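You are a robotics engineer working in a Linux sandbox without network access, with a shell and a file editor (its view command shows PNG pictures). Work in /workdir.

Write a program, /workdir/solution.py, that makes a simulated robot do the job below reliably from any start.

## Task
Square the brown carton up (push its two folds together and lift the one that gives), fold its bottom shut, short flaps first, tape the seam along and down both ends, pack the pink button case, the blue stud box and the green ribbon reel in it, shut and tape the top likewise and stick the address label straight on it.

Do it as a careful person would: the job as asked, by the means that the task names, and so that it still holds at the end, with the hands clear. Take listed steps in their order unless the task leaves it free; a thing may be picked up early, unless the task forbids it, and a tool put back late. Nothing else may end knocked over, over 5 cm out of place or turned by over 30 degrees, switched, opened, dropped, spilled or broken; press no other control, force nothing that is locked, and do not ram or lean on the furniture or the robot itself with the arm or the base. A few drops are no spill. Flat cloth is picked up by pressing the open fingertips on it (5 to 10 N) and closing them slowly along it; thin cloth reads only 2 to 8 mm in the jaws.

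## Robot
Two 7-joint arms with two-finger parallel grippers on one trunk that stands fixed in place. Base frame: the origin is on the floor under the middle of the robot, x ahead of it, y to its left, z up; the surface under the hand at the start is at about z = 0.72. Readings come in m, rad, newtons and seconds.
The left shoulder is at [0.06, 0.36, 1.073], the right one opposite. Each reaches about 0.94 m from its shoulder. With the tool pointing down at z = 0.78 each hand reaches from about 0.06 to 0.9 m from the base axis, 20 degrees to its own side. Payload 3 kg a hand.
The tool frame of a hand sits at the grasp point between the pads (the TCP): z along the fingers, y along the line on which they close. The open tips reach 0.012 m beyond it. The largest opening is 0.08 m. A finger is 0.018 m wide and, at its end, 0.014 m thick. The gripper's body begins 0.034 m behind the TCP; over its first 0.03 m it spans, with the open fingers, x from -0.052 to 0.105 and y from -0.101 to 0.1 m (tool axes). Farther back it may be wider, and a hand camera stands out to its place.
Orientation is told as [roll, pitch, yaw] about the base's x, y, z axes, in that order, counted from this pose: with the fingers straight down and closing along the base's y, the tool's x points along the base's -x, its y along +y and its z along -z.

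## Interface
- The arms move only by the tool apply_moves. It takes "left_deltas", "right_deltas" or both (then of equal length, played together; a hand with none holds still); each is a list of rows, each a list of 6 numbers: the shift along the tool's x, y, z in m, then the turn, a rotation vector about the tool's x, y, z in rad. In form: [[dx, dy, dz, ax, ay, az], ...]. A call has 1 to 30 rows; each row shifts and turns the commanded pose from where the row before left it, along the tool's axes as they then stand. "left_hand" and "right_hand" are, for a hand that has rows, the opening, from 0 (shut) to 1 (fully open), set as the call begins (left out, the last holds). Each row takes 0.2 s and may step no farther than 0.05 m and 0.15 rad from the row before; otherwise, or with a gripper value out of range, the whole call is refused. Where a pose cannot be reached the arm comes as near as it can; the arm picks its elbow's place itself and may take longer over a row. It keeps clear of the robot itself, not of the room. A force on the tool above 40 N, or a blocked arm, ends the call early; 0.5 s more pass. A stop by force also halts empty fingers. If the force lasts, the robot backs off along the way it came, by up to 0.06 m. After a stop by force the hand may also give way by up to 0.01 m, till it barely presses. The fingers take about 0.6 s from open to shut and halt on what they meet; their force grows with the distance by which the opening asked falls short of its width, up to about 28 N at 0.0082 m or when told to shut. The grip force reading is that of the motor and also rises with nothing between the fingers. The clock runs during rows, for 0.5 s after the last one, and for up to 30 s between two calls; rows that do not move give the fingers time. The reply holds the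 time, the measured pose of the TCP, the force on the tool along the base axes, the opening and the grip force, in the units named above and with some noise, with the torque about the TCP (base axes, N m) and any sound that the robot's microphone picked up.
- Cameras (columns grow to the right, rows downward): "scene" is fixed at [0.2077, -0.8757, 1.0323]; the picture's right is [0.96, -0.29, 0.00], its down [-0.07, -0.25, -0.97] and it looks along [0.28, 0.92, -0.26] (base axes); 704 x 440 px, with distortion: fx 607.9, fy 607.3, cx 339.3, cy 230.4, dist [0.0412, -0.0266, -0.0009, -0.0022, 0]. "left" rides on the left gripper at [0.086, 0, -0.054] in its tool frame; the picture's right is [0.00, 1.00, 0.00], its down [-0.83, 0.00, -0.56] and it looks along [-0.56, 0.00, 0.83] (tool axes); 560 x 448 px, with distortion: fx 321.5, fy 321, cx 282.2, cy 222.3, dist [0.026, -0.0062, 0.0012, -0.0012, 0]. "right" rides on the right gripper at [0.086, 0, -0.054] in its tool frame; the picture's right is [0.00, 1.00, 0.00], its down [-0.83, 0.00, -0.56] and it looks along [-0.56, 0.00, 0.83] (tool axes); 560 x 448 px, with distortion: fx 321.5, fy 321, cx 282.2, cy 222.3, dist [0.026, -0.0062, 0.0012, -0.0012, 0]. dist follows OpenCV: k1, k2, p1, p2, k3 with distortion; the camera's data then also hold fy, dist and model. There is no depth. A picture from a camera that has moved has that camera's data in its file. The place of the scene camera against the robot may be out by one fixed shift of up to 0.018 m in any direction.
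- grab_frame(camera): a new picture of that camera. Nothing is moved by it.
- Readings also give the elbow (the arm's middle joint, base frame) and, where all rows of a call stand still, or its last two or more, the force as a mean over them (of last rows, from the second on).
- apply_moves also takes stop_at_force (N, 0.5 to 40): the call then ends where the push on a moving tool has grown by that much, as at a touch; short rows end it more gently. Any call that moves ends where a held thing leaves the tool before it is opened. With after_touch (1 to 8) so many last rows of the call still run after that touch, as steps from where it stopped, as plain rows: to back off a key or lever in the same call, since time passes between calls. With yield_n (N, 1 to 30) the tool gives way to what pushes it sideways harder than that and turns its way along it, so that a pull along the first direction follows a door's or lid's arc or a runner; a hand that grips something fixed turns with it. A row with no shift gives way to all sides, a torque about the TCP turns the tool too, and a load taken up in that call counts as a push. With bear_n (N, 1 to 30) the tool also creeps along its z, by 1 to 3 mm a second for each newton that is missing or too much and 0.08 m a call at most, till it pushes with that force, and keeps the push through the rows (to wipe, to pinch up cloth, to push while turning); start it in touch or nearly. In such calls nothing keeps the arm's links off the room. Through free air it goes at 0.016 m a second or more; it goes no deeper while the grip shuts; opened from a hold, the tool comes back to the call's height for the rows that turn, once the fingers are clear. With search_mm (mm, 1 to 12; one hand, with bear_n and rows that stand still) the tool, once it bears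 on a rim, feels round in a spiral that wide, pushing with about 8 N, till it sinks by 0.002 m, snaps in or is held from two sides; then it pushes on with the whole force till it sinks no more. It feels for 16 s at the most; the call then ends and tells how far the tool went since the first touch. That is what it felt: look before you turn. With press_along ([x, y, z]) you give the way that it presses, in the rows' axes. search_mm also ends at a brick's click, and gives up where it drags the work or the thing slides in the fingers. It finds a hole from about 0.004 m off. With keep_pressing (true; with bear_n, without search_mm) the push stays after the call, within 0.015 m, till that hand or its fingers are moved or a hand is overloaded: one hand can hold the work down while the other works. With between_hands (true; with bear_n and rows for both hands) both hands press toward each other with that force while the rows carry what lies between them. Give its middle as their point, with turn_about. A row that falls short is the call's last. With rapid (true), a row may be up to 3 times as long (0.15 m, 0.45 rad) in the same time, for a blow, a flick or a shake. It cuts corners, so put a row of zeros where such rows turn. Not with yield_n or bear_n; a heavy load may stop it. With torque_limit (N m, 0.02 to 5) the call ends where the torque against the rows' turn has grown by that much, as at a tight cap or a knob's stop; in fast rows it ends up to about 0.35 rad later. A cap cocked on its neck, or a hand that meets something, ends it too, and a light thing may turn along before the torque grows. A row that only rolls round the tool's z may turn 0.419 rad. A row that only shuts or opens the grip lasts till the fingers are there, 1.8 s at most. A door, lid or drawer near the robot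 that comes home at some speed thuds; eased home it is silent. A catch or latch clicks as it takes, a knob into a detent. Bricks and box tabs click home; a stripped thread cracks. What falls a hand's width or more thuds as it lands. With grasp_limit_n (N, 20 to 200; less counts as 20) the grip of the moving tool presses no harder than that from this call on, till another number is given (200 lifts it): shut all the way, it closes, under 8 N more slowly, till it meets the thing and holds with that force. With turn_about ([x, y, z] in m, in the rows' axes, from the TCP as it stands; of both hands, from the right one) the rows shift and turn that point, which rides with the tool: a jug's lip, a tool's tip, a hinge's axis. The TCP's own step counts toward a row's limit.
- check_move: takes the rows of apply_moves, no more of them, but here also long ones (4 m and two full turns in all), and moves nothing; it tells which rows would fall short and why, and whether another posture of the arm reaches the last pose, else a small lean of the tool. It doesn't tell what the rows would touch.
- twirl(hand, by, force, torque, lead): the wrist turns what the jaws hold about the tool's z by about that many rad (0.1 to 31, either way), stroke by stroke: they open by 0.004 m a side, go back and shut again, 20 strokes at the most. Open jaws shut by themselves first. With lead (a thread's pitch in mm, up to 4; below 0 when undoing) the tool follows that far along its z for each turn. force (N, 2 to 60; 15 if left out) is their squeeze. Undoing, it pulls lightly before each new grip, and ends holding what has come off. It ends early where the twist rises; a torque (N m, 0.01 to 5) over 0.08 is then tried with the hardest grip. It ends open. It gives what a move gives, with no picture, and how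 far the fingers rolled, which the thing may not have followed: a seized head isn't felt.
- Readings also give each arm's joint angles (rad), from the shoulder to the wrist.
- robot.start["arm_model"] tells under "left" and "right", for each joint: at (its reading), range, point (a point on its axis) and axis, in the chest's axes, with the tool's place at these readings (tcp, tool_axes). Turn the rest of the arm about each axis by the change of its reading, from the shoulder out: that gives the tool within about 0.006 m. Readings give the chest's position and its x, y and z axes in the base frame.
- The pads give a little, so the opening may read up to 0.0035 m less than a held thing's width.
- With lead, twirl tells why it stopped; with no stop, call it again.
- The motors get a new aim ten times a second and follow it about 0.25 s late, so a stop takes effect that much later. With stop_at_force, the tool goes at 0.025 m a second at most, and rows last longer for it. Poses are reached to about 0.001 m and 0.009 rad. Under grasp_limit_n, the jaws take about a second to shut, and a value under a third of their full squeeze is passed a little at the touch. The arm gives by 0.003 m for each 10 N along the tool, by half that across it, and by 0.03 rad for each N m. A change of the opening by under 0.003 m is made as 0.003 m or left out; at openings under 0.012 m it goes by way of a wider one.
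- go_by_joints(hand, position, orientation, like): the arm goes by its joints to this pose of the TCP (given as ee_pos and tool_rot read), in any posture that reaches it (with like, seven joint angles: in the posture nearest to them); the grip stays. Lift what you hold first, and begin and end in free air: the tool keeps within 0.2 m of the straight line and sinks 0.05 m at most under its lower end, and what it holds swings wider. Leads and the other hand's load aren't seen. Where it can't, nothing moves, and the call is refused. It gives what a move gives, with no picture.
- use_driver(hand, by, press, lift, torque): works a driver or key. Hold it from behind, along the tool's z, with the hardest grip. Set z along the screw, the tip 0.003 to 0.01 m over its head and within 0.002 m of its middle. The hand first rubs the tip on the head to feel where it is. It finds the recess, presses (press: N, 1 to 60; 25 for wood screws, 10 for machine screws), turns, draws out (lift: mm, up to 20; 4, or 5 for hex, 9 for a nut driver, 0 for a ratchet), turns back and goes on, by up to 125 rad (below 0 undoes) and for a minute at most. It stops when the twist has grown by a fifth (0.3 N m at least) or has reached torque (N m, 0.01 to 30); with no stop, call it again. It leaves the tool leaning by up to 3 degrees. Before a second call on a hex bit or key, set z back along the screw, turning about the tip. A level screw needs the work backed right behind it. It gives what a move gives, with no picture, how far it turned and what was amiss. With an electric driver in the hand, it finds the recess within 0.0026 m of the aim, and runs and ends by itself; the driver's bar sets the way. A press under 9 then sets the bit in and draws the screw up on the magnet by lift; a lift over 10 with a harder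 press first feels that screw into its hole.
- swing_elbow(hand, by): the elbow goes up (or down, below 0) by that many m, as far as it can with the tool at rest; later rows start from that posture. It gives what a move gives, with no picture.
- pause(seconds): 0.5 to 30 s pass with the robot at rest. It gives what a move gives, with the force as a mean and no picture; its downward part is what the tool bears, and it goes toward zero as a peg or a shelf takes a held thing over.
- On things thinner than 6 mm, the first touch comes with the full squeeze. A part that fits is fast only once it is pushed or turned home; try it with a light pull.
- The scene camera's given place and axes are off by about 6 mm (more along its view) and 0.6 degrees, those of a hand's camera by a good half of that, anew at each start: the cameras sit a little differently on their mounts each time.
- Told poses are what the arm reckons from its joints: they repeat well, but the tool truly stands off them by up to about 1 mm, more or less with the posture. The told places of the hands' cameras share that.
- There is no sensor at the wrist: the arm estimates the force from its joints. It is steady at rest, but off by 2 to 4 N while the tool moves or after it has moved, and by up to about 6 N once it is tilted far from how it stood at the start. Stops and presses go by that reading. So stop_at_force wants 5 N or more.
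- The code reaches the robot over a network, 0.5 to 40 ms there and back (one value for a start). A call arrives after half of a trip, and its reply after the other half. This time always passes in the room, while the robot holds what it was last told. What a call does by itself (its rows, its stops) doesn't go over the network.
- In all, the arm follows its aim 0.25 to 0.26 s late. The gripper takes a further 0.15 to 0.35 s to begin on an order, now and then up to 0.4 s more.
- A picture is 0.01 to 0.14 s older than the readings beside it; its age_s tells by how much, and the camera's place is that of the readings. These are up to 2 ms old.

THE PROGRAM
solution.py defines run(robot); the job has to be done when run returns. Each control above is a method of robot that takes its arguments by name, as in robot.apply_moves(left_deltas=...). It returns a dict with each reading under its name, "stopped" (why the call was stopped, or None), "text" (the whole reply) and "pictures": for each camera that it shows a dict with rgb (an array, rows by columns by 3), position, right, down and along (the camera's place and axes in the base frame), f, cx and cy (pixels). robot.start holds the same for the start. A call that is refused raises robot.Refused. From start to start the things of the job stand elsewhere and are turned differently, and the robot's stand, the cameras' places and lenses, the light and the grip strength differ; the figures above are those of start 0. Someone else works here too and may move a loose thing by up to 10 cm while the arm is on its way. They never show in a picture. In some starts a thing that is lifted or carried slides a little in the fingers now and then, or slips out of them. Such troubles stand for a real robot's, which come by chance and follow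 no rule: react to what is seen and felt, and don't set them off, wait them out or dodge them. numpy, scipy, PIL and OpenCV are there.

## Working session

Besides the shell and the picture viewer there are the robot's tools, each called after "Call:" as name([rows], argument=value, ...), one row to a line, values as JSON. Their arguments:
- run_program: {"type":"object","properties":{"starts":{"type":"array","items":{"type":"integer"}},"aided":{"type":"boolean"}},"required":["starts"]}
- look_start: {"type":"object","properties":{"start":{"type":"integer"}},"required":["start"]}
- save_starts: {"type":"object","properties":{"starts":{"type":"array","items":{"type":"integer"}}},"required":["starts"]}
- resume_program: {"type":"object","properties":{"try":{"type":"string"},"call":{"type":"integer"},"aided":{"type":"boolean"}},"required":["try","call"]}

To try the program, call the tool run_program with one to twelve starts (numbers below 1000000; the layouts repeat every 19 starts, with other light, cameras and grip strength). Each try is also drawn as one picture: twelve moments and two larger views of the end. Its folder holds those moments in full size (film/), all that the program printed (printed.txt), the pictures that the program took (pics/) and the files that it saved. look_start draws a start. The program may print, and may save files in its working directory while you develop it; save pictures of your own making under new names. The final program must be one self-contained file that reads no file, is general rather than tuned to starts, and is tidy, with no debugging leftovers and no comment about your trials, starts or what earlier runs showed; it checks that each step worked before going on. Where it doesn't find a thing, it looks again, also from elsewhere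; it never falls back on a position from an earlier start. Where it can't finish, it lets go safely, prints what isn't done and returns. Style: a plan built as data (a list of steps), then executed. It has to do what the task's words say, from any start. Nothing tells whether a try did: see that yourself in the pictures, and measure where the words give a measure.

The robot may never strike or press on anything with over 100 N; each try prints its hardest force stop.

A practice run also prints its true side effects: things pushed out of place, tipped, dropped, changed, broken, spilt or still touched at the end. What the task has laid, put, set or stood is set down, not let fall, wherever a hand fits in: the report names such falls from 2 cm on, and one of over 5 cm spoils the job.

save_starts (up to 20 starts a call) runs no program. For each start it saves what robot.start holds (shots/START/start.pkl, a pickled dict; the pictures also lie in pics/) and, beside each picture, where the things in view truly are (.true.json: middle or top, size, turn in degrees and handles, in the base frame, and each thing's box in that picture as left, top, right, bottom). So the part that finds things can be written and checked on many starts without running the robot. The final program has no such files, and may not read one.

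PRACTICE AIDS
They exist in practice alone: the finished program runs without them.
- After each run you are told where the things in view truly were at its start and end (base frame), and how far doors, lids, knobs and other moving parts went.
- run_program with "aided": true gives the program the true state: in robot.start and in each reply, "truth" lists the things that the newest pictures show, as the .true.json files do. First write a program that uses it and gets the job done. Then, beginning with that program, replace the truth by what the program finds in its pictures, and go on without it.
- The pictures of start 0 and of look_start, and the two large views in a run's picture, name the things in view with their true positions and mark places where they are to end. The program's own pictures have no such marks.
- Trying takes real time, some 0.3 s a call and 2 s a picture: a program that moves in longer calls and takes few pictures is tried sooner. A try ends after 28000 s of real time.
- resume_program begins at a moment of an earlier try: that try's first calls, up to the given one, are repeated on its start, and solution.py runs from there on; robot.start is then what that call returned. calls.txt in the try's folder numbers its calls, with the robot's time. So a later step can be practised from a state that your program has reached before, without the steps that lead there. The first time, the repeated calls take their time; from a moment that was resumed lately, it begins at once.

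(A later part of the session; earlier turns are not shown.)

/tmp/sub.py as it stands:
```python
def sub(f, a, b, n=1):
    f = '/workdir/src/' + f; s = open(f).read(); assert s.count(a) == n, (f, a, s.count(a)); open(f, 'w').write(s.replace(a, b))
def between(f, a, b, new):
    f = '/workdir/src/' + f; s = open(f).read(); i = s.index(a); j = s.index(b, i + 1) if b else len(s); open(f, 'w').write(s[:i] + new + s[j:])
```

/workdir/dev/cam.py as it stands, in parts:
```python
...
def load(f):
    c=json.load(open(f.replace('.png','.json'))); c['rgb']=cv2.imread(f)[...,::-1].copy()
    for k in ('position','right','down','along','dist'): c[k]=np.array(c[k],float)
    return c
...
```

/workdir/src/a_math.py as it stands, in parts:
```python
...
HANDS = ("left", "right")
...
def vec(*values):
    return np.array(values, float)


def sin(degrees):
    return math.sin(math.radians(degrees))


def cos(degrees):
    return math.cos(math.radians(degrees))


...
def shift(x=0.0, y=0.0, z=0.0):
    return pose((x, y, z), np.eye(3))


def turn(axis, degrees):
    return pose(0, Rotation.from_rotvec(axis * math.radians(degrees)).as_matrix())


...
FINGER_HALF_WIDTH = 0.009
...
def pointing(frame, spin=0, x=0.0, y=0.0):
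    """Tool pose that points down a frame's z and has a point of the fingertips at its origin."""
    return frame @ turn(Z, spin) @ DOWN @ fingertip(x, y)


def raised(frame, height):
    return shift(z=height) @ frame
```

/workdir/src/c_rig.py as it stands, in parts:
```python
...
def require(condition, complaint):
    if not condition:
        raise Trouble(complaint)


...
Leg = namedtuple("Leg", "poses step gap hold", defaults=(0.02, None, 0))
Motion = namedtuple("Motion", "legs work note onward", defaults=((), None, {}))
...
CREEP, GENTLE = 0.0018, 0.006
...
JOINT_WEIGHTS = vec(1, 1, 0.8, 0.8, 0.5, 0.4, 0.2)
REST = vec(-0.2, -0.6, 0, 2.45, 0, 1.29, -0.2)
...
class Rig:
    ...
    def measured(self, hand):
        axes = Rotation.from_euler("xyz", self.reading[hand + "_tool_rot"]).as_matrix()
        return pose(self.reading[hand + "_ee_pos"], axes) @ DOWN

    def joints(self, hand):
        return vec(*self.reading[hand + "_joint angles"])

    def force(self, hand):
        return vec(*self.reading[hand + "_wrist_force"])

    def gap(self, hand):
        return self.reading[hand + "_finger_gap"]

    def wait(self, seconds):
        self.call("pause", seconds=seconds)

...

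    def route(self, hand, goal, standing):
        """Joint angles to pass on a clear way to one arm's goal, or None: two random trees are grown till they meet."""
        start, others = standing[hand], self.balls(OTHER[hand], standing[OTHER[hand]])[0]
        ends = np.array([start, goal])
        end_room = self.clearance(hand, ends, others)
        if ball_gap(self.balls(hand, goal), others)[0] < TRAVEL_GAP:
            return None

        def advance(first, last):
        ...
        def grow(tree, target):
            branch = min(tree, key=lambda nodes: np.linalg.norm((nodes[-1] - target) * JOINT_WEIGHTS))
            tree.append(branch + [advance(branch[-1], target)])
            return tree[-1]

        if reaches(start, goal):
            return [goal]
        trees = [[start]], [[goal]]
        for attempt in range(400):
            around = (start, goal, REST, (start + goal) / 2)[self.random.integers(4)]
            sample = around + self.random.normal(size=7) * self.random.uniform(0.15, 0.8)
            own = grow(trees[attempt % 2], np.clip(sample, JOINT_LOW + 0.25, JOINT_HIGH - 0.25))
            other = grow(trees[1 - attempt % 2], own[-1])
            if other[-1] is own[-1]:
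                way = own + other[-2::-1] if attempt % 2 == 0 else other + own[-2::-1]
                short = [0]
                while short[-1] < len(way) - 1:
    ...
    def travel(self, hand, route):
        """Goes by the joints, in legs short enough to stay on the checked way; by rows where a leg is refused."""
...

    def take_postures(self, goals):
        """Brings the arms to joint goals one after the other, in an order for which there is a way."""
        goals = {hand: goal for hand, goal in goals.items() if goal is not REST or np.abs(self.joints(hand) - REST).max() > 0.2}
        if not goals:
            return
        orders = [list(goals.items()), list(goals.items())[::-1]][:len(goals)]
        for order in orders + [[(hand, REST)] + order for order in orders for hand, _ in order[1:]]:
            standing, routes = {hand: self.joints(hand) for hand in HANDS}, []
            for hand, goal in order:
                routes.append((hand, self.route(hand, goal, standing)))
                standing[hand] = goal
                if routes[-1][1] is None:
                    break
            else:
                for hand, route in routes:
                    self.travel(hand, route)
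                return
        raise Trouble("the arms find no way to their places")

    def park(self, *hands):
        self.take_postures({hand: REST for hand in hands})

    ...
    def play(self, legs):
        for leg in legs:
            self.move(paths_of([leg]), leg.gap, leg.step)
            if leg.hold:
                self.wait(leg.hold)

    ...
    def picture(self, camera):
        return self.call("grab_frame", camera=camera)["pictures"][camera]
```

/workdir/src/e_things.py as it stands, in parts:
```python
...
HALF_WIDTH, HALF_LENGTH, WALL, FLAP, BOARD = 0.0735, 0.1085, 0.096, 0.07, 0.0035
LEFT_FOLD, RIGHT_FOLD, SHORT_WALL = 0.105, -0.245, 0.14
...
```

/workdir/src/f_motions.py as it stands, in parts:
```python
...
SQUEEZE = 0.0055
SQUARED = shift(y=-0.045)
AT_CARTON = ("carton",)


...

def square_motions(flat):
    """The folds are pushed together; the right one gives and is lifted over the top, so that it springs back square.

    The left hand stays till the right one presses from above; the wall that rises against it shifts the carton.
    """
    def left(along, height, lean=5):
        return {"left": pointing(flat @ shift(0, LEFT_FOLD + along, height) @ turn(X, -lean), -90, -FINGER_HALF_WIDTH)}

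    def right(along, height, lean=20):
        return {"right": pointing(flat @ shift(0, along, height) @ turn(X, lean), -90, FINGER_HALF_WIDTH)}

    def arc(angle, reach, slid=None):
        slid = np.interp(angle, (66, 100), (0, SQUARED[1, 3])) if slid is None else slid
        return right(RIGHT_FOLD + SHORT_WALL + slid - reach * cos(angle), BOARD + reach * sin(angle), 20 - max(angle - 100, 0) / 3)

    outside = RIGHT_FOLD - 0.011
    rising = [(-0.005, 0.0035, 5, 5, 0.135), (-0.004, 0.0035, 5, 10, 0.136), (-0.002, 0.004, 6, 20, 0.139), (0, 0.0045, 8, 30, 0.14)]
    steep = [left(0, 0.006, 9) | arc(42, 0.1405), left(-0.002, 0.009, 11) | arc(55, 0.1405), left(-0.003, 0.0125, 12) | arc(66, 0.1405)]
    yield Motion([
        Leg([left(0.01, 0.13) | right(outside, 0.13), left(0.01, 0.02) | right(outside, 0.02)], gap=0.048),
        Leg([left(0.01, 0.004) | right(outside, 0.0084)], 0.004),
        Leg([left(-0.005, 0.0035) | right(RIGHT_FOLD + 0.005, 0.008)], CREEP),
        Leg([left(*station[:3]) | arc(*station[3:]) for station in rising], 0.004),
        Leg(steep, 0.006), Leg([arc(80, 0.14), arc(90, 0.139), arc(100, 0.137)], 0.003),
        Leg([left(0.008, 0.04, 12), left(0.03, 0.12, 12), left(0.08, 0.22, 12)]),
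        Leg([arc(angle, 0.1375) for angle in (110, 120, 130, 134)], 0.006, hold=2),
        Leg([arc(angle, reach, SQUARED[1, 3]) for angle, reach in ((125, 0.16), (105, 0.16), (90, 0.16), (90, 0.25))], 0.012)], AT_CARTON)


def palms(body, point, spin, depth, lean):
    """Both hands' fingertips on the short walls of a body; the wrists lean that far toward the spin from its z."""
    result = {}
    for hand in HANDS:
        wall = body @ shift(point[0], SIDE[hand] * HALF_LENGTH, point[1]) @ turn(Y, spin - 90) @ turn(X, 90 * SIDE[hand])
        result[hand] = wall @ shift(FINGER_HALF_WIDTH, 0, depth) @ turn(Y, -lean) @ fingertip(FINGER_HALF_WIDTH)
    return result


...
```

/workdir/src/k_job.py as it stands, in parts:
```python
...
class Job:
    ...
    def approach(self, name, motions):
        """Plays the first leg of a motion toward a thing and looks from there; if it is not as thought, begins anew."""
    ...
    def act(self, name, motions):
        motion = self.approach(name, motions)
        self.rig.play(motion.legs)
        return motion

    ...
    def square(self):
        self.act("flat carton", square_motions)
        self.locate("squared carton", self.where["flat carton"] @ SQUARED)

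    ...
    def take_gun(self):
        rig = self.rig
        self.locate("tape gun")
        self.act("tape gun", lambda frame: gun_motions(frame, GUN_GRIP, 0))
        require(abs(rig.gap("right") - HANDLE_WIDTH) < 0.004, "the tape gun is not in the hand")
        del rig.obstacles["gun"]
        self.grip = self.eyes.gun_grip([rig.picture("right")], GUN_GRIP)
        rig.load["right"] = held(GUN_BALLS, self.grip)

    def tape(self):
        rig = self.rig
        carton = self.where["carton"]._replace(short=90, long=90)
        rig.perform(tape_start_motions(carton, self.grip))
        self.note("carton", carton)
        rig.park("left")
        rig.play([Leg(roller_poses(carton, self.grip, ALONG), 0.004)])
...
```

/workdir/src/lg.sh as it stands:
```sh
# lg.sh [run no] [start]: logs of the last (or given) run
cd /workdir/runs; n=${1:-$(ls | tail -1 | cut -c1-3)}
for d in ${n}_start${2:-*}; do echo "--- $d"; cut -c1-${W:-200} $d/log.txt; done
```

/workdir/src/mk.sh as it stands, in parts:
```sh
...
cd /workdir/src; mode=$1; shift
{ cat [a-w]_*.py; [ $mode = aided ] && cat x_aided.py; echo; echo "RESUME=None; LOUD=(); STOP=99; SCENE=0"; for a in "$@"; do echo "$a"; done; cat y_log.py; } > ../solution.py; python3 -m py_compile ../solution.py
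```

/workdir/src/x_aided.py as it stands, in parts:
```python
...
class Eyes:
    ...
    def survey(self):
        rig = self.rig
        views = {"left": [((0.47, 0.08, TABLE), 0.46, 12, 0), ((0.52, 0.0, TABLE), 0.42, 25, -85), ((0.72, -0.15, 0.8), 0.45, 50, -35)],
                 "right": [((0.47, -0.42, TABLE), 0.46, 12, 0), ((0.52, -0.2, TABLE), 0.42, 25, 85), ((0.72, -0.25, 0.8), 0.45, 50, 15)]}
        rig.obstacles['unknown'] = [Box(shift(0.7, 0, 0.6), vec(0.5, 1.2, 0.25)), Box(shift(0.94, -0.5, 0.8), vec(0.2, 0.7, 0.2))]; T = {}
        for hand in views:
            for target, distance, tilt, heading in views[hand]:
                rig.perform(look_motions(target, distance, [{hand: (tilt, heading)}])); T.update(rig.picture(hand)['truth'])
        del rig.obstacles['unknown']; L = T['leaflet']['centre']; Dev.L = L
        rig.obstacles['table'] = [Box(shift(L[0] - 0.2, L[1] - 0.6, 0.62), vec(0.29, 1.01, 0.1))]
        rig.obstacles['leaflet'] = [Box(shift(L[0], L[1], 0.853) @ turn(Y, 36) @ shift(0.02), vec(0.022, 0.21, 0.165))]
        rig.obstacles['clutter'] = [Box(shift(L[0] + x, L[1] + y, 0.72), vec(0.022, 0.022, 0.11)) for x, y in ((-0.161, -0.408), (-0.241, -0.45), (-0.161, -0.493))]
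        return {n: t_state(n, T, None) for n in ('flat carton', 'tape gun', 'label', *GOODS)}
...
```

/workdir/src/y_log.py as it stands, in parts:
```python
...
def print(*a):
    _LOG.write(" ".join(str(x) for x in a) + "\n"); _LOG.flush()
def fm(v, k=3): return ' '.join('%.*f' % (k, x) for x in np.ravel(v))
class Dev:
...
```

```bash
cd /workdir/src; python3 - <<'E'
exec(open('/tmp/sub.py').read())
between('f_motions.py', 'def square_motions', 'def palms', '''def fold_finger(flat, angle, reach, lean):
    """The right fingertips' edge at the fold that gives, when its wall has been turned up by the angle."""
    along = RIGHT_FOLD + SHORT_WALL + np.interp(angle, (66, 100), (0, SQUARED[1, 3])) - reach * cos(angle)
    return {"right": pointing(flat @ shift(0, along, BOARD + reach * sin(angle)) @ turn(X, lean), -90, FINGER_HALF_WIDTH)}


def square_motions(flat):
    """The folds are pushed together; the right one gives and is lifted over the top, so that it springs back square.

    The left hand stays till the right one presses from above; the wall that rises against it shifts the carton.
    """
    def left(along, height, lean=5):
        return {"left": pointing(flat @ shift(0, LEFT_FOLD + along, height) @ turn(X, -lean), -90, -FINGER_HALF_WIDTH)}

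    def right(angle, reach, lean=20, lift=0.0):
        return fold_finger(raised(flat, lift), angle, reach, lean)

    yield Motion([
        Leg([left(0.01, height) | right(0, 0.151, 14, height) for height in (0.13, 0.02)], gap=0.048),
        Leg([left(0.01, 0.004) | right(0, 0.151, 14, 0.0035)], 0.004),
        Leg([left(-0.005, 0.0035) | right(0, 0.135, 14, 0.003)], CREEP),
        Leg([left(-0.005, 0.0035) | right(5, 0.135, 16), left(-0.004, 0.0035) | right(10, 0.136, 18),
             left(-0.002, 0.004, 6) | right(20, 0.139), left(0, 0.0045, 8) | right(30, 0.14)], 0.004),
        Leg([left(0, 0.006, 9) | right(42, 0.1405), left(-0.002, 0.009, 11) | right(55, 0.141),
             left(-0.003, 0.0125, 12) | right(66, 0.1415)], 0.006),
        Leg([right(80, 0.143), right(90, 0.144), right(102, 0.144)], 0.003), Leg([right(102, 0.137)], CREEP),
        Leg([left(0.012, 0.0125, 12)], 0.004), Leg([left(0.03, 0.12, 12), left(0.08, 0.22, 12)]),
        *(Leg([right(angle, 0.1375, 20 - (angle - 100) / 3)], 0.006) for angle in OVER_THE_TOP),
        Leg([right(125, 0.16, 12), right(100, 0.165), right(100, 0.25)], 0.012)], AT_CARTON)


''')
sub('f_motions.py', 'SQUARED = shift(y=-0.045)\n', 'SQUARED = shift(y=-0.045)\nOVER_THE_TOP = (108, 115, 122, 129, 135)\n')
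sub('k_job.py', '''        self.act("flat carton", square_motions)
''', '''        rig = self.rig
        legs = self.approach("flat carton", square_motions).legs
        flat, over = self.where["flat carton"], len(legs) - 1 - len(OVER_THE_TOP)
        rig.play(legs[:3])
        require((rig.force("left") - rig.force("right")) @ flat[:3, 1] > 5, "the fold has slipped from the fingers")
        rig.play(legs[3:over])
        relief = 0.0
        for angle, leg in zip(OVER_THE_TOP, legs[over:]):
            outward = flat[:3, :3] @ vec(0, -cos(angle), sin(angle))
            relief += np.clip(0.7 * (rig.give("right") @ outward - 0.0045), -0.002, 0.005)
            rig.play([leg._replace(poses=[{"right": shift(*relief * outward) @ leg.poses[0]["right"]}])])
        rig.wait(6)
        rig.play(legs[-1:])
''')
sub('c_rig.py', '''    def gap(self, hand):''', '''    def give(self, hand):
        """How far a hand is pushed off its aim."""
        return (self.measured(hand) - self.aim[hand])[:3, 3]

    def gap(self, hand):''')
between('c_rig.py', '    def take_postures', '    def park', '''    def routes(self, order, attempts):
        standing, routes = {hand: self.joints(hand) for hand in HANDS}, []
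        for hand, goal in order:
            ways = [way for way in (self.route(hand, goal, standing, attempts) for _ in range(3 if attempts else 1)) if way]
            if not ways:
                return None
            routes.append((hand, min(ways, key=lambda way: np.abs(np.diff([standing[hand], *way], axis=0) * JOINT_WEIGHTS).sum())))
            standing[hand] = goal
        return routes

    def take_postures(self, goals):
        """Brings the arms to joint goals one after the other, in an order for which there is a way, a straight one if possible."""
        goals = {hand: goal for hand, goal in goals.items() if goal is not REST or np.abs(self.joints(hand) - REST).max() > 0.2}
        if not goals:
            return
        orders = [list(goals.items()), list(goals.items())[::-1]][:len(goals)]
        orders += [[(hand, REST)] + order for order in orders for hand, _ in order[1:]]
        routes = next(filter(None, (self.routes(order, attempts) for attempts in (0, 40, 400) for order in orders)), None)
        require(routes, "the arms find no way to their places")
        for hand, route in routes:
            self.travel(hand, route)

''')
sub('c_rig.py', 'def route(self, hand, goal, standing):', 'def route(self, hand, goal, standing, attempts):')
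sub('c_rig.py', 'for attempt in range(400):', 'for attempt in range(attempts):')
sub('x_aided.py', "L = T['leaflet']['centre']; Dev.L = L", "T = min(pickle.load(open('/workdir/src/truth19.pkl', 'rb')).values(), key=lambda t: np.abs(vec(*t['address label']['centre']) - T['address label']['centre']).sum()) | T; L = T['leaflet']['centre']; Dev.L = L")
sub('y_log.py', '''    return r
_choose''', '''    if Dev.loud and PEEK and k.get('step', a[1] if len(a) > 1 else 1) < 0.015:
        T = self.picture(PEEK)['truth']; w = [t['now'] if 'back' not in n else 180 - t['now'] for n, t in T.items() if n.endswith('wall')]; c = T.get('brown carton')
        print('      wall', w[:1], c and (fm(c['centre']), c['yaw'], c['tilt']), [fm(t['centre']) for n, t in T.items() if n.endswith('back wall')])
    return r
_choose''')
sub('mk.sh', 'SCENE=0"', 'SCENE=0; PEEK=None"')
E
python3 -c "
import pickle; T=pickle.load(open('/workdir/src/truth19.pkl','rb')); print(type(T), list(T)[:3], [k for k,t in T.items() if 'address label' not in t or 'leaflet' not in t])"
cd /workdir; bash src/mk.sh aided "LOUD=(3,)" "PEEK='right'"
```

```text
<class 'dict'> [0, 1, 2] []
```

Call:
run_program(starts=[1,4,16,9], aided=true)

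```text
start 1: the program ran to its end; ended at 712 s after 401 calls; force stops 1, the hardest at 62 N; side effects: carton back top is still touched; carton front top is still touched; picture: runs/085_start1/film.png
truly, at the start (base frame, m): pink button case middle [0.371, 0.165, 0.735], turned 65.0 degrees; brown carton inside top [0.39, -0.116, 0.793], turned -76.0 degrees; blue stud box middle [0.483, 0.107, 0.736], turned 115.0 degrees; green ribbon reel middle [0.608, -0.098, 0.734], turned -102.0 degrees; address label middle [0.631, 0.156, 0.795], turned -110.0 degrees; label feeder middle [0.656, 0.147, 0.757], turned -110.0 degrees; brown carton back wall middle [0.465, -0.242, 0.731], turned to 178.0 degrees (shut 90.0, open 0.0); brown carton back top flap middle [0.546, -0.221, 0.731], turned to 0.0 degrees (shut 90.0, open 0.0); red tape gun middle [0.504, -0.43, 0.749], turned 3.0 degrees; brown carton back bottom flap middle [0.384, -0.262, 0.731], turned to 0.0 degrees (shut 90.0, open 0.0); brown carton front top flap middle [0.512, -0.086, 0.722], turned to 0.0 degrees (shut 90.0, open 0.0); brown carton front bottom flap middle [0.35, -0.126, 0.722], turned to 0.0 degrees (shut 90.0, open 0.0); brown carton left wall middle [0.422, -0.072, 0.728], turned to 2.0 degrees (shut 90.0, open 0.0); brown carton left top flap middle [0.5, -0.053, 0.728], turned to 0.0 degrees (shut 90.0, open 0.0); brown carton left bottom flap middle [0.345, -0.091, 0.728], turned to 0.0 degrees (shut 90.0, open 0.0); leaflet middle [0.793, -0.16, 0.853], turned -90.0 degrees
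truly, at the end (base frame, m): brown carton middle [0.486, -0.167, 0.77], turned -109.0 degrees; blue stud box middle [0.404, -0.192, 0.743], turned 71.0 degrees; green ribbon reel middle [0.424, -0.132, 0.772], turned 90.0 degrees; address label middle [0.631, 0.156, 0.795], turned -110.0 degrees; brown carton back top flap middle [0.355, -0.124, 0.853], turned to 9.1 degrees (shut 90.0, open 0.0); brown carton front top flap middle [0.483, -0.166, 0.854], turned to 5.6 degrees (shut 90.0, open 0.0); brown carton back wall middle [0.35, -0.122, 0.77], turned to 90.8 degrees (shut 90.0, open 0.0); brown carton right top flap middle [0.395, -0.212, 0.818], turned to 83.6 degrees (shut 90.0, open 0.0); brown carton left top flap middle [0.442, -0.075, 0.828], turned to 67.2 degrees (shut 90.0, open 0.0); brown carton back bottom flap middle [0.383, -0.134, 0.722], turned to 90.1 degrees (shut 90.0, open 0.0); brown carton front bottom flap middle [0.452, -0.155, 0.722], turned to 90.2 degrees (shut 90.0, open 0.0); brown carton right wall middle [0.383, -0.246, 0.77], turned to 89.2 degrees (shut 90.0, open 0.0); brown carton left wall middle [0.452, -0.043, 0.77], turned to 89.2 degrees (shut 90.0, open 0.0); brown carton right bottom flap middle [0.395, -0.212, 0.726], turned to 89.9 degrees (shut 90.0, open 0.0); red tape gun middle [0.504, -0.43, 0.749], turned 3.0 degrees; leaflet middle [0.793, -0.16, 0.853], turned -90.0 degrees
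truly, parts that move: brown carton back wall turns from 90 (shut) to 0 (open) degrees: 178 at the start, 45 to 178 on the way, 90.8 at the end; brown carton back top flap turns from 90 (shut) to 0 (open) degrees: 0 at the start, -103.1 to 9.1 on the way, 9.1 at the end; brown carton back bottom flap turns from 90 (shut) to 0 (open) degrees: 0 at the start, 0 to 90.8 on the way, 90.1 at the end; brown carton front top flap turns from 90 (shut) to 0 (open) degrees: 0 at the start, -102.6 to 5.6 on the way, 5.6 at the end; brown carton front bottom flap turns from 90 (shut) to 0 (open) degrees: 0 at the start, 0 to 90.8 on the way, 90.2 at the end; brown carton left wall turns from 90 (shut) to 0 (open) degrees: 2 at the start, 2 to 135 on the way, 89.2 at the end; brown carton left top flap turns from 90 (shut) to 0 (open) degrees: 0 at the start, 0 to 113.2 on the way, 67.2 at the end; brown carton left bottom flap turns from 90 (shut) to 0 (open) degrees: 0 at the start, 0 to 161.8 on the way, 89.9 at the end

start 4: the program ran to its end; ended at 45 s after 32 calls; force stops 1, the hardest at 40 N; side effects: order studs is still touched; picture: runs/085_start4/film.png
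truly, at the start (base frame, m): brown carton middle [0.477, -0.091, 0.722], turned -113.0 degrees; pink button case middle [0.377, 0.191, 0.735], turned -152.0 degrees; brown carton inside top [0.439, -0.074, 0.793], turned -113.0 degrees; blue stud box middle [0.482, 0.138, 0.736], turned 89.0 degrees; green ribbon reel middle [0.657, 0.01, 0.734], turned -70.0 degrees; address label middle [0.639, 0.155, 0.795], turned -91.0 degrees; brown carton back top flap middle [0.499, -0.252, 0.731], turned to 0.0 degrees (shut 90.0, open 0.0); brown carton front top flap middle [0.554, -0.123, 0.722], turned to 0.0 degrees (shut 90.0, open 0.0); brown carton left top flap middle [0.565, -0.09, 0.728], turned to 0.0 degrees (shut 90.0, open 0.0); brown carton back wall middle [0.422, -0.219, 0.731], turned to 178.0 degrees (shut 90.0, open 0.0); leaflet middle [0.793, -0.16, 0.853], turned -90.0 degrees; brown carton left wall middle [0.491, -0.058, 0.728], turned to 2.0 degrees (shut 90.0, open 0.0); red tape gun middle [0.505, -0.428, 0.749], turned 8.0 degrees; label feeder middle [0.665, 0.155, 0.757], turned -91.0 degrees; brown carton back bottom flap middle [0.345, -0.186, 0.731], turned to 0.0 degrees (shut 90.0, open 0.0); brown carton front bottom flap middle [0.4, -0.058, 0.722], turned to 0.0 degrees (shut 90.0, open 0.0)
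truly, at the end (base frame, m): brown carton middle [0.477, -0.091, 0.722], turned -113.0 degrees; pink button case middle [0.377, 0.191, 0.735], turned -152.0 degrees; brown carton inside top [0.439, -0.074, 0.793], turned -113.0 degrees; blue stud box middle [0.482, 0.138, 0.736], turned 88.0 degrees; green ribbon reel middle [0.657, 0.01, 0.734], turned -70.0 degrees; address label middle [0.639, 0.155, 0.795], turned -91.0 degrees; brown carton left bottom flap middle [0.418, -0.027, 0.728], turned to 0.0 degrees (shut 90.0, open 0.0); label feeder middle [0.665, 0.155, 0.757], turned -91.0 degrees; brown carton left wall middle [0.491, -0.058, 0.728], turned to 2.0 degrees (shut 90.0, open 0.0); brown carton front bottom flap middle [0.4, -0.058, 0.722], turned to 0.0 degrees (shut 90.0, open 0.0); brown carton left top flap middle [0.565, -0.09, 0.728], turned to 0.0 degrees (shut 90.0, open 0.0); brown carton front top flap middle [0.554, -0.123, 0.722], turned to 0.0 degrees (shut 90.0, open 0.0); brown carton back bottom flap middle [0.345, -0.186, 0.731], turned to 0.0 degrees (shut 90.0, open 0.0); brown carton back wall middle [0.422, -0.219, 0.731], turned to 178.0 degrees (shut 90.0, open 0.0); brown carton back top flap middle [0.499, -0.252, 0.731], turned to 0.0 degrees (shut 90.0, open 0.0); brown carton right wall middle [0.408, -0.252, 0.724], turned to 2.0 degrees (shut 90.0, open 0.0)
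truly, parts that move: brown carton back top flap turns from 90 (shut) to 0 (open) degrees: 0 at the start, 0 to 0 on the way, 0 at the end; brown carton front top flap turns from 90 (shut) to 0 (open) degrees: 0 at the start, 0 to 0 on the way, 0 at the end; brown carton left top flap turns from 90 (shut) to 0 (open) degrees: 0 at the start, 0 to 0 on the way, 0 at the end; brown carton back wall turns from 90 (shut) to 0 (open) degrees: 178 at the start, 178 to 178 on the way, 178 at the end; brown carton left wall turns from 90 (shut) to 0 (open) degrees: 2 at the start, 2 to 2 on the way, 2 at the end; brown carton back bottom flap turns from 90 (shut) to 0 (open) degrees: 0 at the start, 0 to 0 on the way, 0 at the end; brown carton front bottom flap turns from 90 (shut) to 0 (open) degrees: 0 at the start, 0 to 0 on the way, 0 at the end; brown carton left bottom flap turns from 90 (shut) to 0 (open) degrees: 0 at the start, 0 to 0 on the way, 0 at the end

start 16: the program ran to its end; ended at 698 s after 389 calls; force stops 1, the hardest at 40 N; side effects: carton left top is still touched; carton right top is still touched; picture: runs/085_start16/film.png
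truly, at the start (base frame, m): brown carton middle [0.397, -0.105, 0.722], turned -84.0 degrees; pink button case middle [0.308, 0.106, 0.735], turned -179.0 degrees; brown carton inside top [0.356, -0.11, 0.793], turned -84.0 degrees; blue stud box middle [0.413, 0.121, 0.736], turned 164.0 degrees; green ribbon reel middle [0.577, 0.012, 0.734], turned -59.0 degrees; address label middle [0.585, 0.147, 0.795], turned -80.0 degrees; leaflet middle [0.743, -0.16, 0.853], turned -90.0 degrees; label feeder middle [0.611, 0.152, 0.757], turned -80.0 degrees; brown carton back top flap middle [0.496, -0.235, 0.731], turned to 0.0 degrees (shut 90.0, open 0.0); red tape gun middle [0.463, -0.451, 0.749], turned 2.0 degrees; brown carton back wall middle [0.413, -0.244, 0.731], turned to 178.0 degrees (shut 90.0, open 0.0); brown carton front top flap middle [0.481, -0.096, 0.722], turned to 0.0 degrees (shut 90.0, open 0.0); brown carton left top flap middle [0.473, -0.062, 0.728], turned to 0.0 degrees (shut 90.0, open 0.0); red thread cone middle [0.582, -0.568, 0.774], turned -90.0 degrees; brown carton back bottom flap middle [0.33, -0.254, 0.731], turned to 0.0 degrees (shut 90.0, open 0.0); brown carton left wall middle [0.394, -0.07, 0.728], turned to 2.0 degrees (shut 90.0, open 0.0)
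truly, at the end (base frame, m): brown carton middle [0.468, -0.181, 0.77], turned -106.0 degrees; pink button case middle [0.415, -0.111, 0.743], turned -106.0 degrees; brown carton inside top [0.399, -0.161, 0.729], turned -106.0 degrees; blue stud box middle [0.387, -0.212, 0.744], turned 76.0 degrees; green ribbon reel middle [0.405, -0.148, 0.773], turned -104.0 degrees; address label middle [0.585, 0.147, 0.795], turned -80.0 degrees; brown carton right wall middle [0.37, -0.265, 0.771], turned to 88.7 degrees (shut 90.0, open 0.0); brown carton right top flap middle [0.376, -0.242, 0.789], turned to 137.8 degrees (shut 90.0, open 0.0); brown carton left wall middle [0.428, -0.06, 0.771], turned to 88.7 degrees (shut 90.0, open 0.0); brown carton left top flap middle [0.42, -0.093, 0.805], turned to 107.3 degrees (shut 90.0, open 0.0); brown carton right bottom flap middle [0.378, -0.231, 0.727], turned to 89.6 degrees (shut 90.0, open 0.0); brown carton left bottom flap middle [0.418, -0.094, 0.727], turned to 89.6 degrees (shut 90.0, open 0.0); brown carton back wall middle [0.329, -0.144, 0.772], turned to 91.3 degrees (shut 90.0, open 0.0); brown carton back bottom flap middle [0.363, -0.154, 0.723], turned to 89.0 degrees (shut 90.0, open 0.0); brown carton front bottom flap middle [0.433, -0.171, 0.722], turned to 89.0 degrees (shut 90.0, open 0.0); brown carton front top flap middle [0.499, -0.189, 0.836], turned to -58.7 degrees (shut 90.0, open 0.0)
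truly, parts that move: brown carton back top flap turns from 90 (shut) to 0 (open) degrees: 0 at the start, -106.1 to 1.8 on the way, -60.7 at the end; brown carton back wall turns from 90 (shut) to 0 (open) degrees: 178 at the start, 45 to 178 on the way, 91.3 at the end; brown carton front top flap turns from 90 (shut) to 0 (open) degrees: 0 at the start, -102.8 to 2.2 on the way, -58.7 at the end; brown carton left top flap turns from 90 (shut) to 0 (open) degrees: 0 at the start, 0 to 107.3 on the way, 107.3 at the end; brown carton back bottom flap turns from 90 (shut) to 0 (open) degrees: 0 at the start, 0 to 90.7 on the way, 89 at the end; brown carton left wall turns from 90 (shut) to 0 (open) degrees: 2 at the start, 2 to 135.1 on the way, 88.7 at the end; brown carton left bottom flap turns from 90 (shut) to 0 (open) degrees: 0 at the start, 0 to 160.5 on the way, 89.6 at the end; brown carton front bottom flap turns from 90 (shut) to 0 (open) degrees: 0 at the start, 0 to 90.7 on the way, 89 at the end

start 9: the program ran to its end; ended at 692 s after 399 calls; force stops 1, the hardest at 58 N; side effects: carton back top is still touched; carton front top is still touched; picture: runs/085_start9/film.png
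truly, at the start (base frame, m): brown carton middle [0.486, -0.144, 0.722], turned -63.0 degrees; pink button case middle [0.441, 0.038, 0.735], turned 51.0 degrees; brown carton inside top [0.448, -0.163, 0.793], turned -63.0 degrees; blue stud box middle [0.583, 0.06, 0.736], turned 79.0 degrees; green ribbon reel middle [0.469, 0.142, 0.734], turned -72.0 degrees; address label middle [0.703, 0.104, 0.795], turned -90.0 degrees; brown carton back wall middle [0.549, -0.269, 0.731], turned to 178.0 degrees (shut 90.0, open 0.0); brown carton back top flap middle [0.624, -0.231, 0.731], turned to 0.0 degrees (shut 90.0, open 0.0); brown carton back bottom flap middle [0.474, -0.307, 0.731], turned to 0.0 degrees (shut 90.0, open 0.0); label feeder middle [0.729, 0.104, 0.757], turned -90.0 degrees; red tape gun middle [0.534, -0.49, 0.749], turned 9.0 degrees; leaflet middle [0.828, -0.256, 0.853], turned -94.0 degrees; brown carton front top flap middle [0.561, -0.106, 0.722], turned to 0.0 degrees (shut 90.0, open 0.0); brown carton front bottom flap middle [0.411, -0.182, 0.722], turned to 0.0 degrees (shut 90.0, open 0.0); brown carton left wall middle [0.47, -0.113, 0.728], turned to 2.0 degrees (shut 90.0, open 0.0); brown carton left top flap middle [0.541, -0.077, 0.728], turned to 0.0 degrees (shut 90.0, open 0.0)
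truly, at the end (base frame, m): brown carton middle [0.527, -0.219, 0.77], turned -113.0 degrees; pink button case middle [0.481, -0.146, 0.742], turned 66.0 degrees; blue stud box middle [0.44, -0.245, 0.743], turned -112.0 degrees; green ribbon reel middle [0.467, -0.179, 0.771], turned -5.0 degrees; address label middle [0.703, 0.104, 0.795], turned -90.0 degrees; brown carton back top flap middle [0.4, -0.169, 0.853], turned to 11.6 degrees (shut 90.0, open 0.0); brown carton front top flap middle [0.526, -0.219, 0.854], turned to 2.9 degrees (shut 90.0, open 0.0); brown carton back wall middle [0.394, -0.167, 0.77], turned to 91.9 degrees (shut 90.0, open 0.0); brown carton right top flap middle [0.431, -0.258, 0.818], turned to 83.8 degrees (shut 90.0, open 0.0); brown carton left top flap middle [0.491, -0.125, 0.828], turned to 67.1 degrees (shut 90.0, open 0.0); brown carton back bottom flap middle [0.427, -0.181, 0.722], turned to 90.1 degrees (shut 90.0, open 0.0); brown carton front bottom flap middle [0.495, -0.205, 0.722], turned to 90.1 degrees (shut 90.0, open 0.0); brown carton right wall middle [0.418, -0.291, 0.77], turned to 88.1 degrees (shut 90.0, open 0.0); brown carton left wall middle [0.503, -0.095, 0.77], turned to 88.1 degrees (shut 90.0, open 0.0); brown carton right bottom flap middle [0.431, -0.258, 0.725], turned to 89.8 degrees (shut 90.0, open 0.0); brown carton left bottom flap middle [0.49, -0.128, 0.725], turned to 89.8 degrees (shut 90.0, open 0.0)
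truly, parts that move: brown carton back wall turns from 90 (shut) to 0 (open) degrees: 178 at the start, 45 to 178 on the way, 91.9 at the end; brown carton back top flap turns from 90 (shut) to 0 (open) degrees: 0 at the start, -102.1 to 11.6 on the way, 11.6 at the end; brown carton back bottom flap turns from 90 (shut) to 0 (open) degrees: 0 at the start, 0 to 90.7 on the way, 90.1 at the end; brown carton front top flap turns from 90 (shut) to 0 (open) degrees: 0 at the start, -103.6 to 3 on the way, 2.9 at the end; brown carton front bottom flap turns from 90 (shut) to 0 (open) degrees: 0 at the start, 0 to 90.7 on the way, 90.1 at the end; brown carton left wall turns from 90 (shut) to 0 (open) degrees: 2 at the start, 2 to 135.1 on the way, 88.1 at the end; brown carton left top flap turns from 90 (shut) to 0 (open) degrees: 0 at the start, 0 to 113.2 on the way, 67.1 at the end; brown carton left bottom flap turns from 90 (shut) to 0 (open) degrees: 0 at the start, 0 to 161.4 on the way, 89.8 at the end
```

```bash
cd /workdir; W=140 bash src/lg.sh 085 1 | grep -v "^   room . *[0-9]* [2-9][0-9]$"; W=140 bash src/lg.sh 085 4; for s in 16 9; do W=140 bash src/lg.sh 085 $s | grep -v "^   \[\|^== \|room .* [2-9][0-9]$"; done
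```

```text
--- 085_start1
== 0 @0 t=0 (0s) look the table over
   places 0.418 -0.054 3 | 0.418 -0.139 -19 | 0.458 -0.139 0
== 1 @25 t=30 (43s) move the goods out of the way
== 2 @38 t=57 (83s) slide the flat carton to where there is room
   (43 green ribbon reel 0.608 -0.098 0.734 -102.0 -> 0.624 -0.082 0.734 -102.0 t0)
   see 44 flat carton off 0 0 -0.0  [2.0, 178.0]
   see 59 flat carton off 1 -3 0.0  [2.0, 178.0]
== 3 @59 t=87 (126s) square the carton up
   room 63 10
   [64] l p=0.412 0.070 0.751 e=0.0 0.7 -0.4 F=-0.4 -0.1 0.2 g=0.0479
   [64] r p=0.432 -0.323 0.752 e=-0.5 0.3 -0.7 F=0.3 0.3 0.0 g=0.0479
   [67] l p=0.413 0.069 0.735 e=0.4 0.6 -0.2 F=0.5 -0.5 0.6 g=0.0479
   [67] r p=0.433 -0.323 0.736 e=0.1 0.1 -0.4 F=0.0 -0.4 0.1 g=0.0479
      wall [2.0] ('0.419 -0.056 0.722', -87.0, 0) ['0.427 -0.195 0.731']
   [69] l p=0.414 0.058 0.735 e=0.9 3.8 0.3 F=-0.3 9.4 4.5 g=0.0479
   [69] r p=0.432 -0.312 0.736 e=0.3 -4.3 0.1 F=0.4 -9.4 -0.5 g=0.0479
      wall [2.0] ('0.419 -0.056 0.722', -87.0, 0) ['0.426 -0.196 0.731']
   [71] l p=0.413 0.063 0.734 e=-0.3 3.4 -0.7 F=-0.5 8.4 -1.1 g=0.0479
   [71] r p=0.432 -0.298 0.802 e=0.6 -3.8 0.6 F=-1.5 -10.2 -0.4 g=0.0479
      wall [13.8] ('0.418 -0.052 0.733', -87.0, 6) ['0.425 -0.183 0.785']
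   [73] l p=0.413 0.059 0.743 e=0.1 1.5 0.8 F=-0.7 3.7 -0.6 g=0.0479
   [73] r p=0.428 -0.231 0.861 e=0.1 -0.5 0.4 F=0.1 -4.8 -0.7 g=0.0479
      wall [64.7] ('0.419 -0.057 0.723', -87.0, 1) ['0.422 -0.115 0.854']
   [75] r p=0.426 -0.191 0.874 e=0.4 -2.2 0.9 F=-0.2 -7.9 -0.2 g=0.0479
      wall [103.0] ('0.422 -0.108 0.724', -87.0, 1) ['0.420 -0.074 0.864']
   [77] r p=0.426 -0.191 0.870 e=0.3 -1.1 3.8 F=0.1 -5.1 7.5 g=0.0479
      wall [103.8] ('0.421 -0.108 0.722', -87.0, 0) ['0.420 -0.075 0.862']
   [79] l p=0.413 0.072 0.743 e=0.5 0.1 0.6 F=-0.6 0.1 0.5 g=0.0479
      wall [104.5] ('0.421 -0.108 0.722', -87.0, 0) ['0.419 -0.073 0.861']
   [81] l p=0.408 0.139 0.949 e=-0.7 -1.1 -0.7 F=-0.5 0.6 0.0 g=0.0479
   [82] r p=0.425 -0.175 0.865 e=0.1 1.1 2.6 F=-0.1 0.9 6.5 g=0.0479
      wall [110.7] ('0.421 -0.108 0.722', -87.0, 0) ['0.419 -0.058 0.856']
   [84] r p=0.425 -0.159 0.859 e=0.1 1.2 3.1 F=-2.2 2.1 5.7 g=0.0479
      wall [117.7] ('0.421 -0.108 0.722', -87.0, 0) ['0.418 -0.043 0.849']
   [86] r p=0.423 -0.145 0.849 e=-0.2 1.0 1.7 F=-1.1 1.0 2.9 g=0.0479
      wall [125.5] ('0.421 -0.108 0.722', -87.0, 0) ['0.417 -0.027 0.839']
   [88] r p=0.423 -0.133 0.838 e=-0.2 -0.1 0.9 F=-0.7 -0.3 -0.5 g=0.0479
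      wall [131.9] ('0.421 -0.107 0.722', -87.0, 0) ['0.416 -0.014 0.830']
   [90] r p=0.423 -0.126 0.832 e=0.5 -2.2 5.4 F=-2.3 -5.6 14.2 g=0.0479
      wall [135.0] ('0.421 -0.105 0.722', -87.0, 0) ['0.416 -0.006 0.824']
   [93] r p=0.425 -0.175 0.979 e=-0.2 -0.2 1.0 F=-0.1 -0.1 -0.4 g=0.0479
      wall [91.4] ('0.420 -0.082 0.722', -87.0, 0) ['0.419 -0.079 0.865']
   [99] l p=0.362 0.002 1.053 e=0.4 -0.1 0.5 F=-0.9 -0.6 -0.8 g=0.0799
   [99] r p=0.362 -0.204 1.053 e=-0.1 0.3 -0.1 F=-0.5 -0.3 0.8 g=0.0799
   see 101 squared carton off -0 19 0.0  [88.6, 91.4, 91.4]
== 4 @101 t=145 (216s) stand it bottom up
   see 124 carton off 1 0 0.2 2 2 / 0 0 [89.2, 89.2, 90.8]
== 5 @124 t=188 (302s) fold the short bottom flaps in
   see 139 carton off 0 0 0.2 98 97 / 0 0 [89.4, 89.4, 90.6]
== 6 @139 t=218 (355s) fold the long bottom flaps down
   see 163 carton off -1 -0 -0.5 97 97 / 53 53 [89.5, 89.5, 90.5]
== 7 @163 t=267 (408s) take the tape gun
   see 168 tape gun off 0 0 0.0  
   (176 red tape gun 0.504 -0.430 0.749 3.0 -> 0.503 -0.430 0.949 3.0 t0)
   grip 176 -0.0007 -0.0003 0.0003 -0.0000 0.0070 0.0034 0
== 8 @176 t=288 (446s) tape the bottom
   REFUSED 179 go_by_joints: it found no way there; nothing moved right 0.19 -0.73 -0.44 2.05 -0.13 1.47 0.85
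   heard 209 ['snap']
== 9 @212 t=378 (622s) put the tape gun back
   see 229 carton off -1 0 0.3 97 97 / 91 91 [89.2, 89.2, 90.8]
== 10 @229 t=407 (660s) set the carton straight
   see 249 carton off -41 0 0.6 97 97 / 91 91 [89.2, 89.2, 90.8]
== 11 @249 t=439 (695s) lay it on its side
   see 268 lying carton off 0 -0 0.0  [89.2, 89.2, 90.8]
== 12 @268 t=476 (737s) stand it upright
   see 291 carton off 1 -7 0.3 0 -0 / -0 1 [89.2, 90.8, 89.2]
== 13 @291 t=515 (786s) spread the long top flaps
   see 308 carton off 0 0 0.3 0 -0 / -58 -59 [89.2, 90.8, 89.2]
== 14 @308 t=546 (823s) pack the pink button case
   (330 pink button case 0.371 0.165 0.735 65.0 -> 0.436 -0.091 0.744 -109.0 t2)
   see 331 carton off 0 1 -0.0 0 -0 / -58 -59 [89.2, 90.8, 89.2]
== 15 @331 t=586 (884s) pack the blue stud box
   (351 blue stud box 0.483 0.107 0.736 115.0 -> 0.403 -0.192 0.744 71.0 t1)
   see 352 carton off 0 -1 -0.1 0 -0 / -58 -59 [89.2, 90.8, 89.2]
== 16 @352 t=624 (943s) pack the green ribbon reel
   (375 green ribbon reel 0.624 -0.082 0.734 -102.0 -> 0.423 -0.132 0.773 90.0 t2)
   see 376 carton off 0 -0 -0.0 0 -0 / -58 -59 [89.2, 90.8, 89.2]
== 17 @376 t=665 (1007s) fold the short top flaps in
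   (381 red tape gun 0.503 -0.430 0.949 3.0 -> 0.504 -0.430 0.749 3.0 t0)
   [383] l p=0.457 -0.026 0.816 e=-1.3 -6.2 17.2 F=-11.0 -2.5 32.2 g=0.0799 q=-2.01 -0.48 2.80 2.20 0.41 0.50 0.13
   see 390 carton off 0 -0 0.1 67 84 / -58 -59 [89.2, 90.8, 89.2]
== 18 @390 t=696 (1054s) fold the long top flaps down
   STOP 400 stopped in row 13 (left hand): the force on the tool passed its limit at 62 N (the readings are from after the stop); the comman
Could not fold the long top flaps down: stopped in row 13 (left hand): the force on the tool passed its limit at 62 N (the readings are from
== end @400 t=712 (1079s) cpu 23 {'go_by_joints': 408, 'apply_moves': 486, 'grab_frame': 85, 'pause': 75}
--- 085_start4
== 0 @0 t=0 (0s) look the table over
   places 0.418 -0.047 3 | 0.418 -0.157 -19 | 0.458 -0.157 0
== 1 @25 t=28 (46s) move the goods out of the way
   STOP 32 stopped in row 2 (left hand): the force on the tool passed its limit at 40 N (the readings are from after the stop); the commande
Could not move the goods out of the way: stopped in row 2 (left hand): the force on the tool passed its limit at 40 N (the readings are from
== end @32 t=45 (68s) cpu 6 {'go_by_joints': 36, 'apply_moves': 15, 'grab_frame': 9}
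--- 085_start16
   places 0.375 -0.070 3 | 0.400 -0.155 -16 | 0.440 -0.155 0
   see 32 flat carton off 0 0 -0.0  [2.0, 178.0]
   see 49 flat carton off 1 -2 1.0  [2.0, 178.0]
   room 54 12
      wall [2.0] ('0.376 -0.072 0.722', -86.0, 0) ['0.385 -0.211 0.731']
      wall [2.0] ('0.376 -0.072 0.722', -86.0, 0) ['0.385 -0.212 0.731']
      wall [23.5] ('0.376 -0.070 0.727', -86.0, 2) ['0.384 -0.196 0.791']
      wall [65.7] ('0.376 -0.074 0.722', -86.0, 0) ['0.380 -0.130 0.854']
      wall [103.7] ('0.380 -0.124 0.724', -86.0, 1) ['0.378 -0.090 0.863']
      wall [104.6] ('0.380 -0.124 0.722', -86.0, 0) ['0.378 -0.090 0.862']
      wall [105.4] ('0.380 -0.124 0.722', -86.0, 0) ['0.377 -0.087 0.860']
      wall [111.4] ('0.380 -0.125 0.722', -86.0, 0) ['0.376 -0.073 0.856']
      wall [118.5] ('0.380 -0.125 0.722', -86.0, 0) ['0.375 -0.058 0.848']
      wall [126.5] ('0.379 -0.127 0.722', -86.0, 0) ['0.374 -0.044 0.838']
      wall [133.8] ('0.379 -0.128 0.722', -86.0, 0) ['0.373 -0.031 0.826']
      wall [135.1] ('0.380 -0.127 0.722', -86.0, 0) ['0.374 -0.028 0.824']
      wall [91.5] ('0.379 -0.106 0.722', -86.0, 0) ['0.379 -0.102 0.865']
   see 93 squared carton off 1 11 -0.0  [88.5, 91.5, 91.5]
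   see 116 carton off 1 1 -0.0 2 2 / 0 0 [89.0, 89.0, 91.0]
   see 130 carton off -1 0 0.3 97 97 / 0 0 [89.4, 89.4, 90.6]
   see 154 carton off 4 -0 -0.3 96 97 / 53 53 [89.0, 89.0, 91.0]
   see 159 tape gun off 0 0 0.0  
   (167 red tape gun 0.463 -0.451 0.749 2.0 -> 0.463 -0.451 0.949 2.0 t1)
   grip 167 -0.0001 0.0004 0.0002 0.0050 0.0090 0.0019 1
   heard 200 ['snap']
   see 219 carton off -3 0 0.8 96 97 / 89 89 [88.7, 88.7, 91.3]
   see 240 carton off -42 1 0.9 96 97 / 89 89 [88.7, 88.7, 91.3]
   see 262 lying carton off -7 -2 28.0  [88.7, 88.7, 91.3]
   see 286 carton off -1 -8 0.4 0 -0 / 1 1 [88.7, 88.7, 91.3]
   see 304 carton off 0 0 0.4 0 -0 / -59 -61 [88.7, 91.3, 88.7]
   (328 pink button case 0.308 0.106 0.735 -179.0 -> 0.414 -0.108 0.743 -106.0 t1)
   see 329 carton off 1 3 0.0 0 -0 / -59 -61 [88.7, 91.3, 88.7]
   (351 blue stud box 0.413 0.121 0.736 164.0 -> 0.387 -0.212 0.744 76.0 t1)
   see 352 carton off 0 -2 -0.1 0 -0 / -59 -61 [88.7, 91.3, 88.7]
   (379 green ribbon reel 0.577 0.012 0.734 -59.0 -> 0.404 -0.148 0.773 -104.0 t2)
   see 380 carton off 0 0 -0.0 0 -0 / -59 -61 [88.7, 91.3, 88.7]
   (387 red tape gun 0.463 -0.451 0.949 2.0 -> 0.464 -0.451 0.749 2.0 t0)
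   STOP 389 stopped in row 22 (left hand): the force on the tool passed its limit at 40 N (the readings are from after the stop); the comman
Could not fold the short top flaps in: stopped in row 22 (left hand): the force on the tool passed its limit at 40 N (the readings are from 
--- 085_start9
   places 0.453 -0.102 3 | 0.465 -0.187 -24 | 0.505 -0.187 0
   (42 pink button case 0.441 0.038 0.735 51.0 -> 0.395 0.083 0.735 -9.0 t0)
   see 43 flat carton off 0 0 0.0  [2.0, 178.0]
   see 59 flat carton off 1 -1 0.0  [2.0, 178.0]
   room 63 14
      wall [2.0] ('0.454 -0.103 0.722', -87.0, 0) ['0.462 -0.243 0.731']
      wall [2.0] ('0.455 -0.103 0.722', -87.0, 0) ['0.462 -0.243 0.731']
      wall [9.8] ('0.455 -0.098 0.736', -87.0, 8) ['0.461 -0.231 0.782']
      wall [65.0] ('0.455 -0.105 0.723', -87.0, 1) ['0.458 -0.162 0.854']
      wall [103.5] ('0.458 -0.156 0.724', -87.0, 1) ['0.456 -0.121 0.863']
      wall [104.1] ('0.457 -0.155 0.722', -87.0, 0) ['0.456 -0.122 0.862']
      wall [104.8] ('0.457 -0.155 0.722', -87.0, 0) ['0.456 -0.120 0.861']
      wall [111.0] ('0.457 -0.155 0.722', -87.0, 0) ['0.454 -0.105 0.856']
      wall [117.9] ('0.457 -0.155 0.722', -87.0, 0) ['0.454 -0.090 0.849']
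      wall [125.6] ('0.457 -0.157 0.722', -87.0, 0) ['0.452 -0.075 0.839']
      wall [133.3] ('0.457 -0.160 0.722', -87.0, 0) ['0.452 -0.064 0.827']
      wall [135.1] ('0.458 -0.157 0.722', -87.0, 0) ['0.453 -0.058 0.824']
      wall [91.4] ('0.456 -0.129 0.722', -87.0, 0) ['0.456 -0.125 0.865']
   see 101 squared carton off 1 19 0.0  [88.6, 91.4, 91.4]
   see 124 carton off 0 1 -0.4 2 2 / 0 0 [88.5, 88.5, 91.5]
   see 139 carton off -1 0 0.5 97 97 / 0 0 [89.0, 89.0, 91.0]
   see 159 carton off 1 -0 -0.8 97 97 / 53 53 [88.2, 88.2, 91.8]
   see 164 tape gun off -0 0 0.0  
   (172 red tape gun 0.534 -0.490 0.749 9.0 -> 0.534 -0.490 0.948 9.0 t1)
   grip 172 0.0010 -0.0000 -0.0008 0.0020 0.0090 0.0041 1
   heard 205 ['snap']
   see 223 carton off -3 -0 0.7 97 97 / 90 90 [87.7, 87.7, 92.3]
   see 243 carton off -59 -0 1.5 97 97 / 90 90 [87.7, 87.7, 92.3]
   see 263 lying carton off 0 -0 0.0  [87.7, 87.7, 92.3]
   see 289 carton off 1 -9 1.0 0 -0 / 0 1 [87.7, 92.3, 87.7]
   see 304 carton off -0 0 0.6 0 -0 / -59 -58 [87.7, 92.3, 87.7]
   REFUSED 315 go_by_joints: it found no way there; nothing moved left -1.63 -0.36 2.52 2.15 1.72 0.13 -1.01
   (329 pink button case 0.395 0.083 0.735 -9.0 -> 0.485 -0.146 0.742 66.0 t0)
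   see 330 carton off -0 2 -0.2 0 -0 / -59 -58 [87.7, 92.3, 87.7]
   TEXT 336 ['the left forearm leant on something, up to 19 N']
   TEXT 337 ['the left forearm leant on something, up to 20 N']
   TEXT 338 ['the left forearm leant on something, up to 18 N']
   TEXT 339 ['the left forearm leant on something, up to 18 N']
   (353 blue stud box 0.583 0.060 0.736 79.0 -> 0.442 -0.246 0.743 -113.0 t0)
   see 354 carton off 1 -1 -0.1 1 -0 / -59 -58 [87.7, 92.3, 87.7]
   (374 green ribbon reel 0.469 0.142 0.734 -72.0 -> 0.472 -0.181 0.771 -5.0 t0)
   see 375 carton off 0 0 0.1 1 -0 / -59 -58 [87.7, 92.3, 87.7]
   (381 red tape gun 0.534 -0.490 0.948 9.0 -> 0.535 -0.490 0.749 9.0 t0)
   see 389 carton off -0 -0 -0.1 67 84 / -59 -58 [87.7, 92.3, 87.7]
   STOP 398 stopped in row 13 (left hand): the force on the tool passed its limit at 58 N (the readings are from after the stop); the comman
Could not fold the long top flaps down: stopped in row 13 (left hand): the force on the tool passed its limit at 58 N (the readings are from
```

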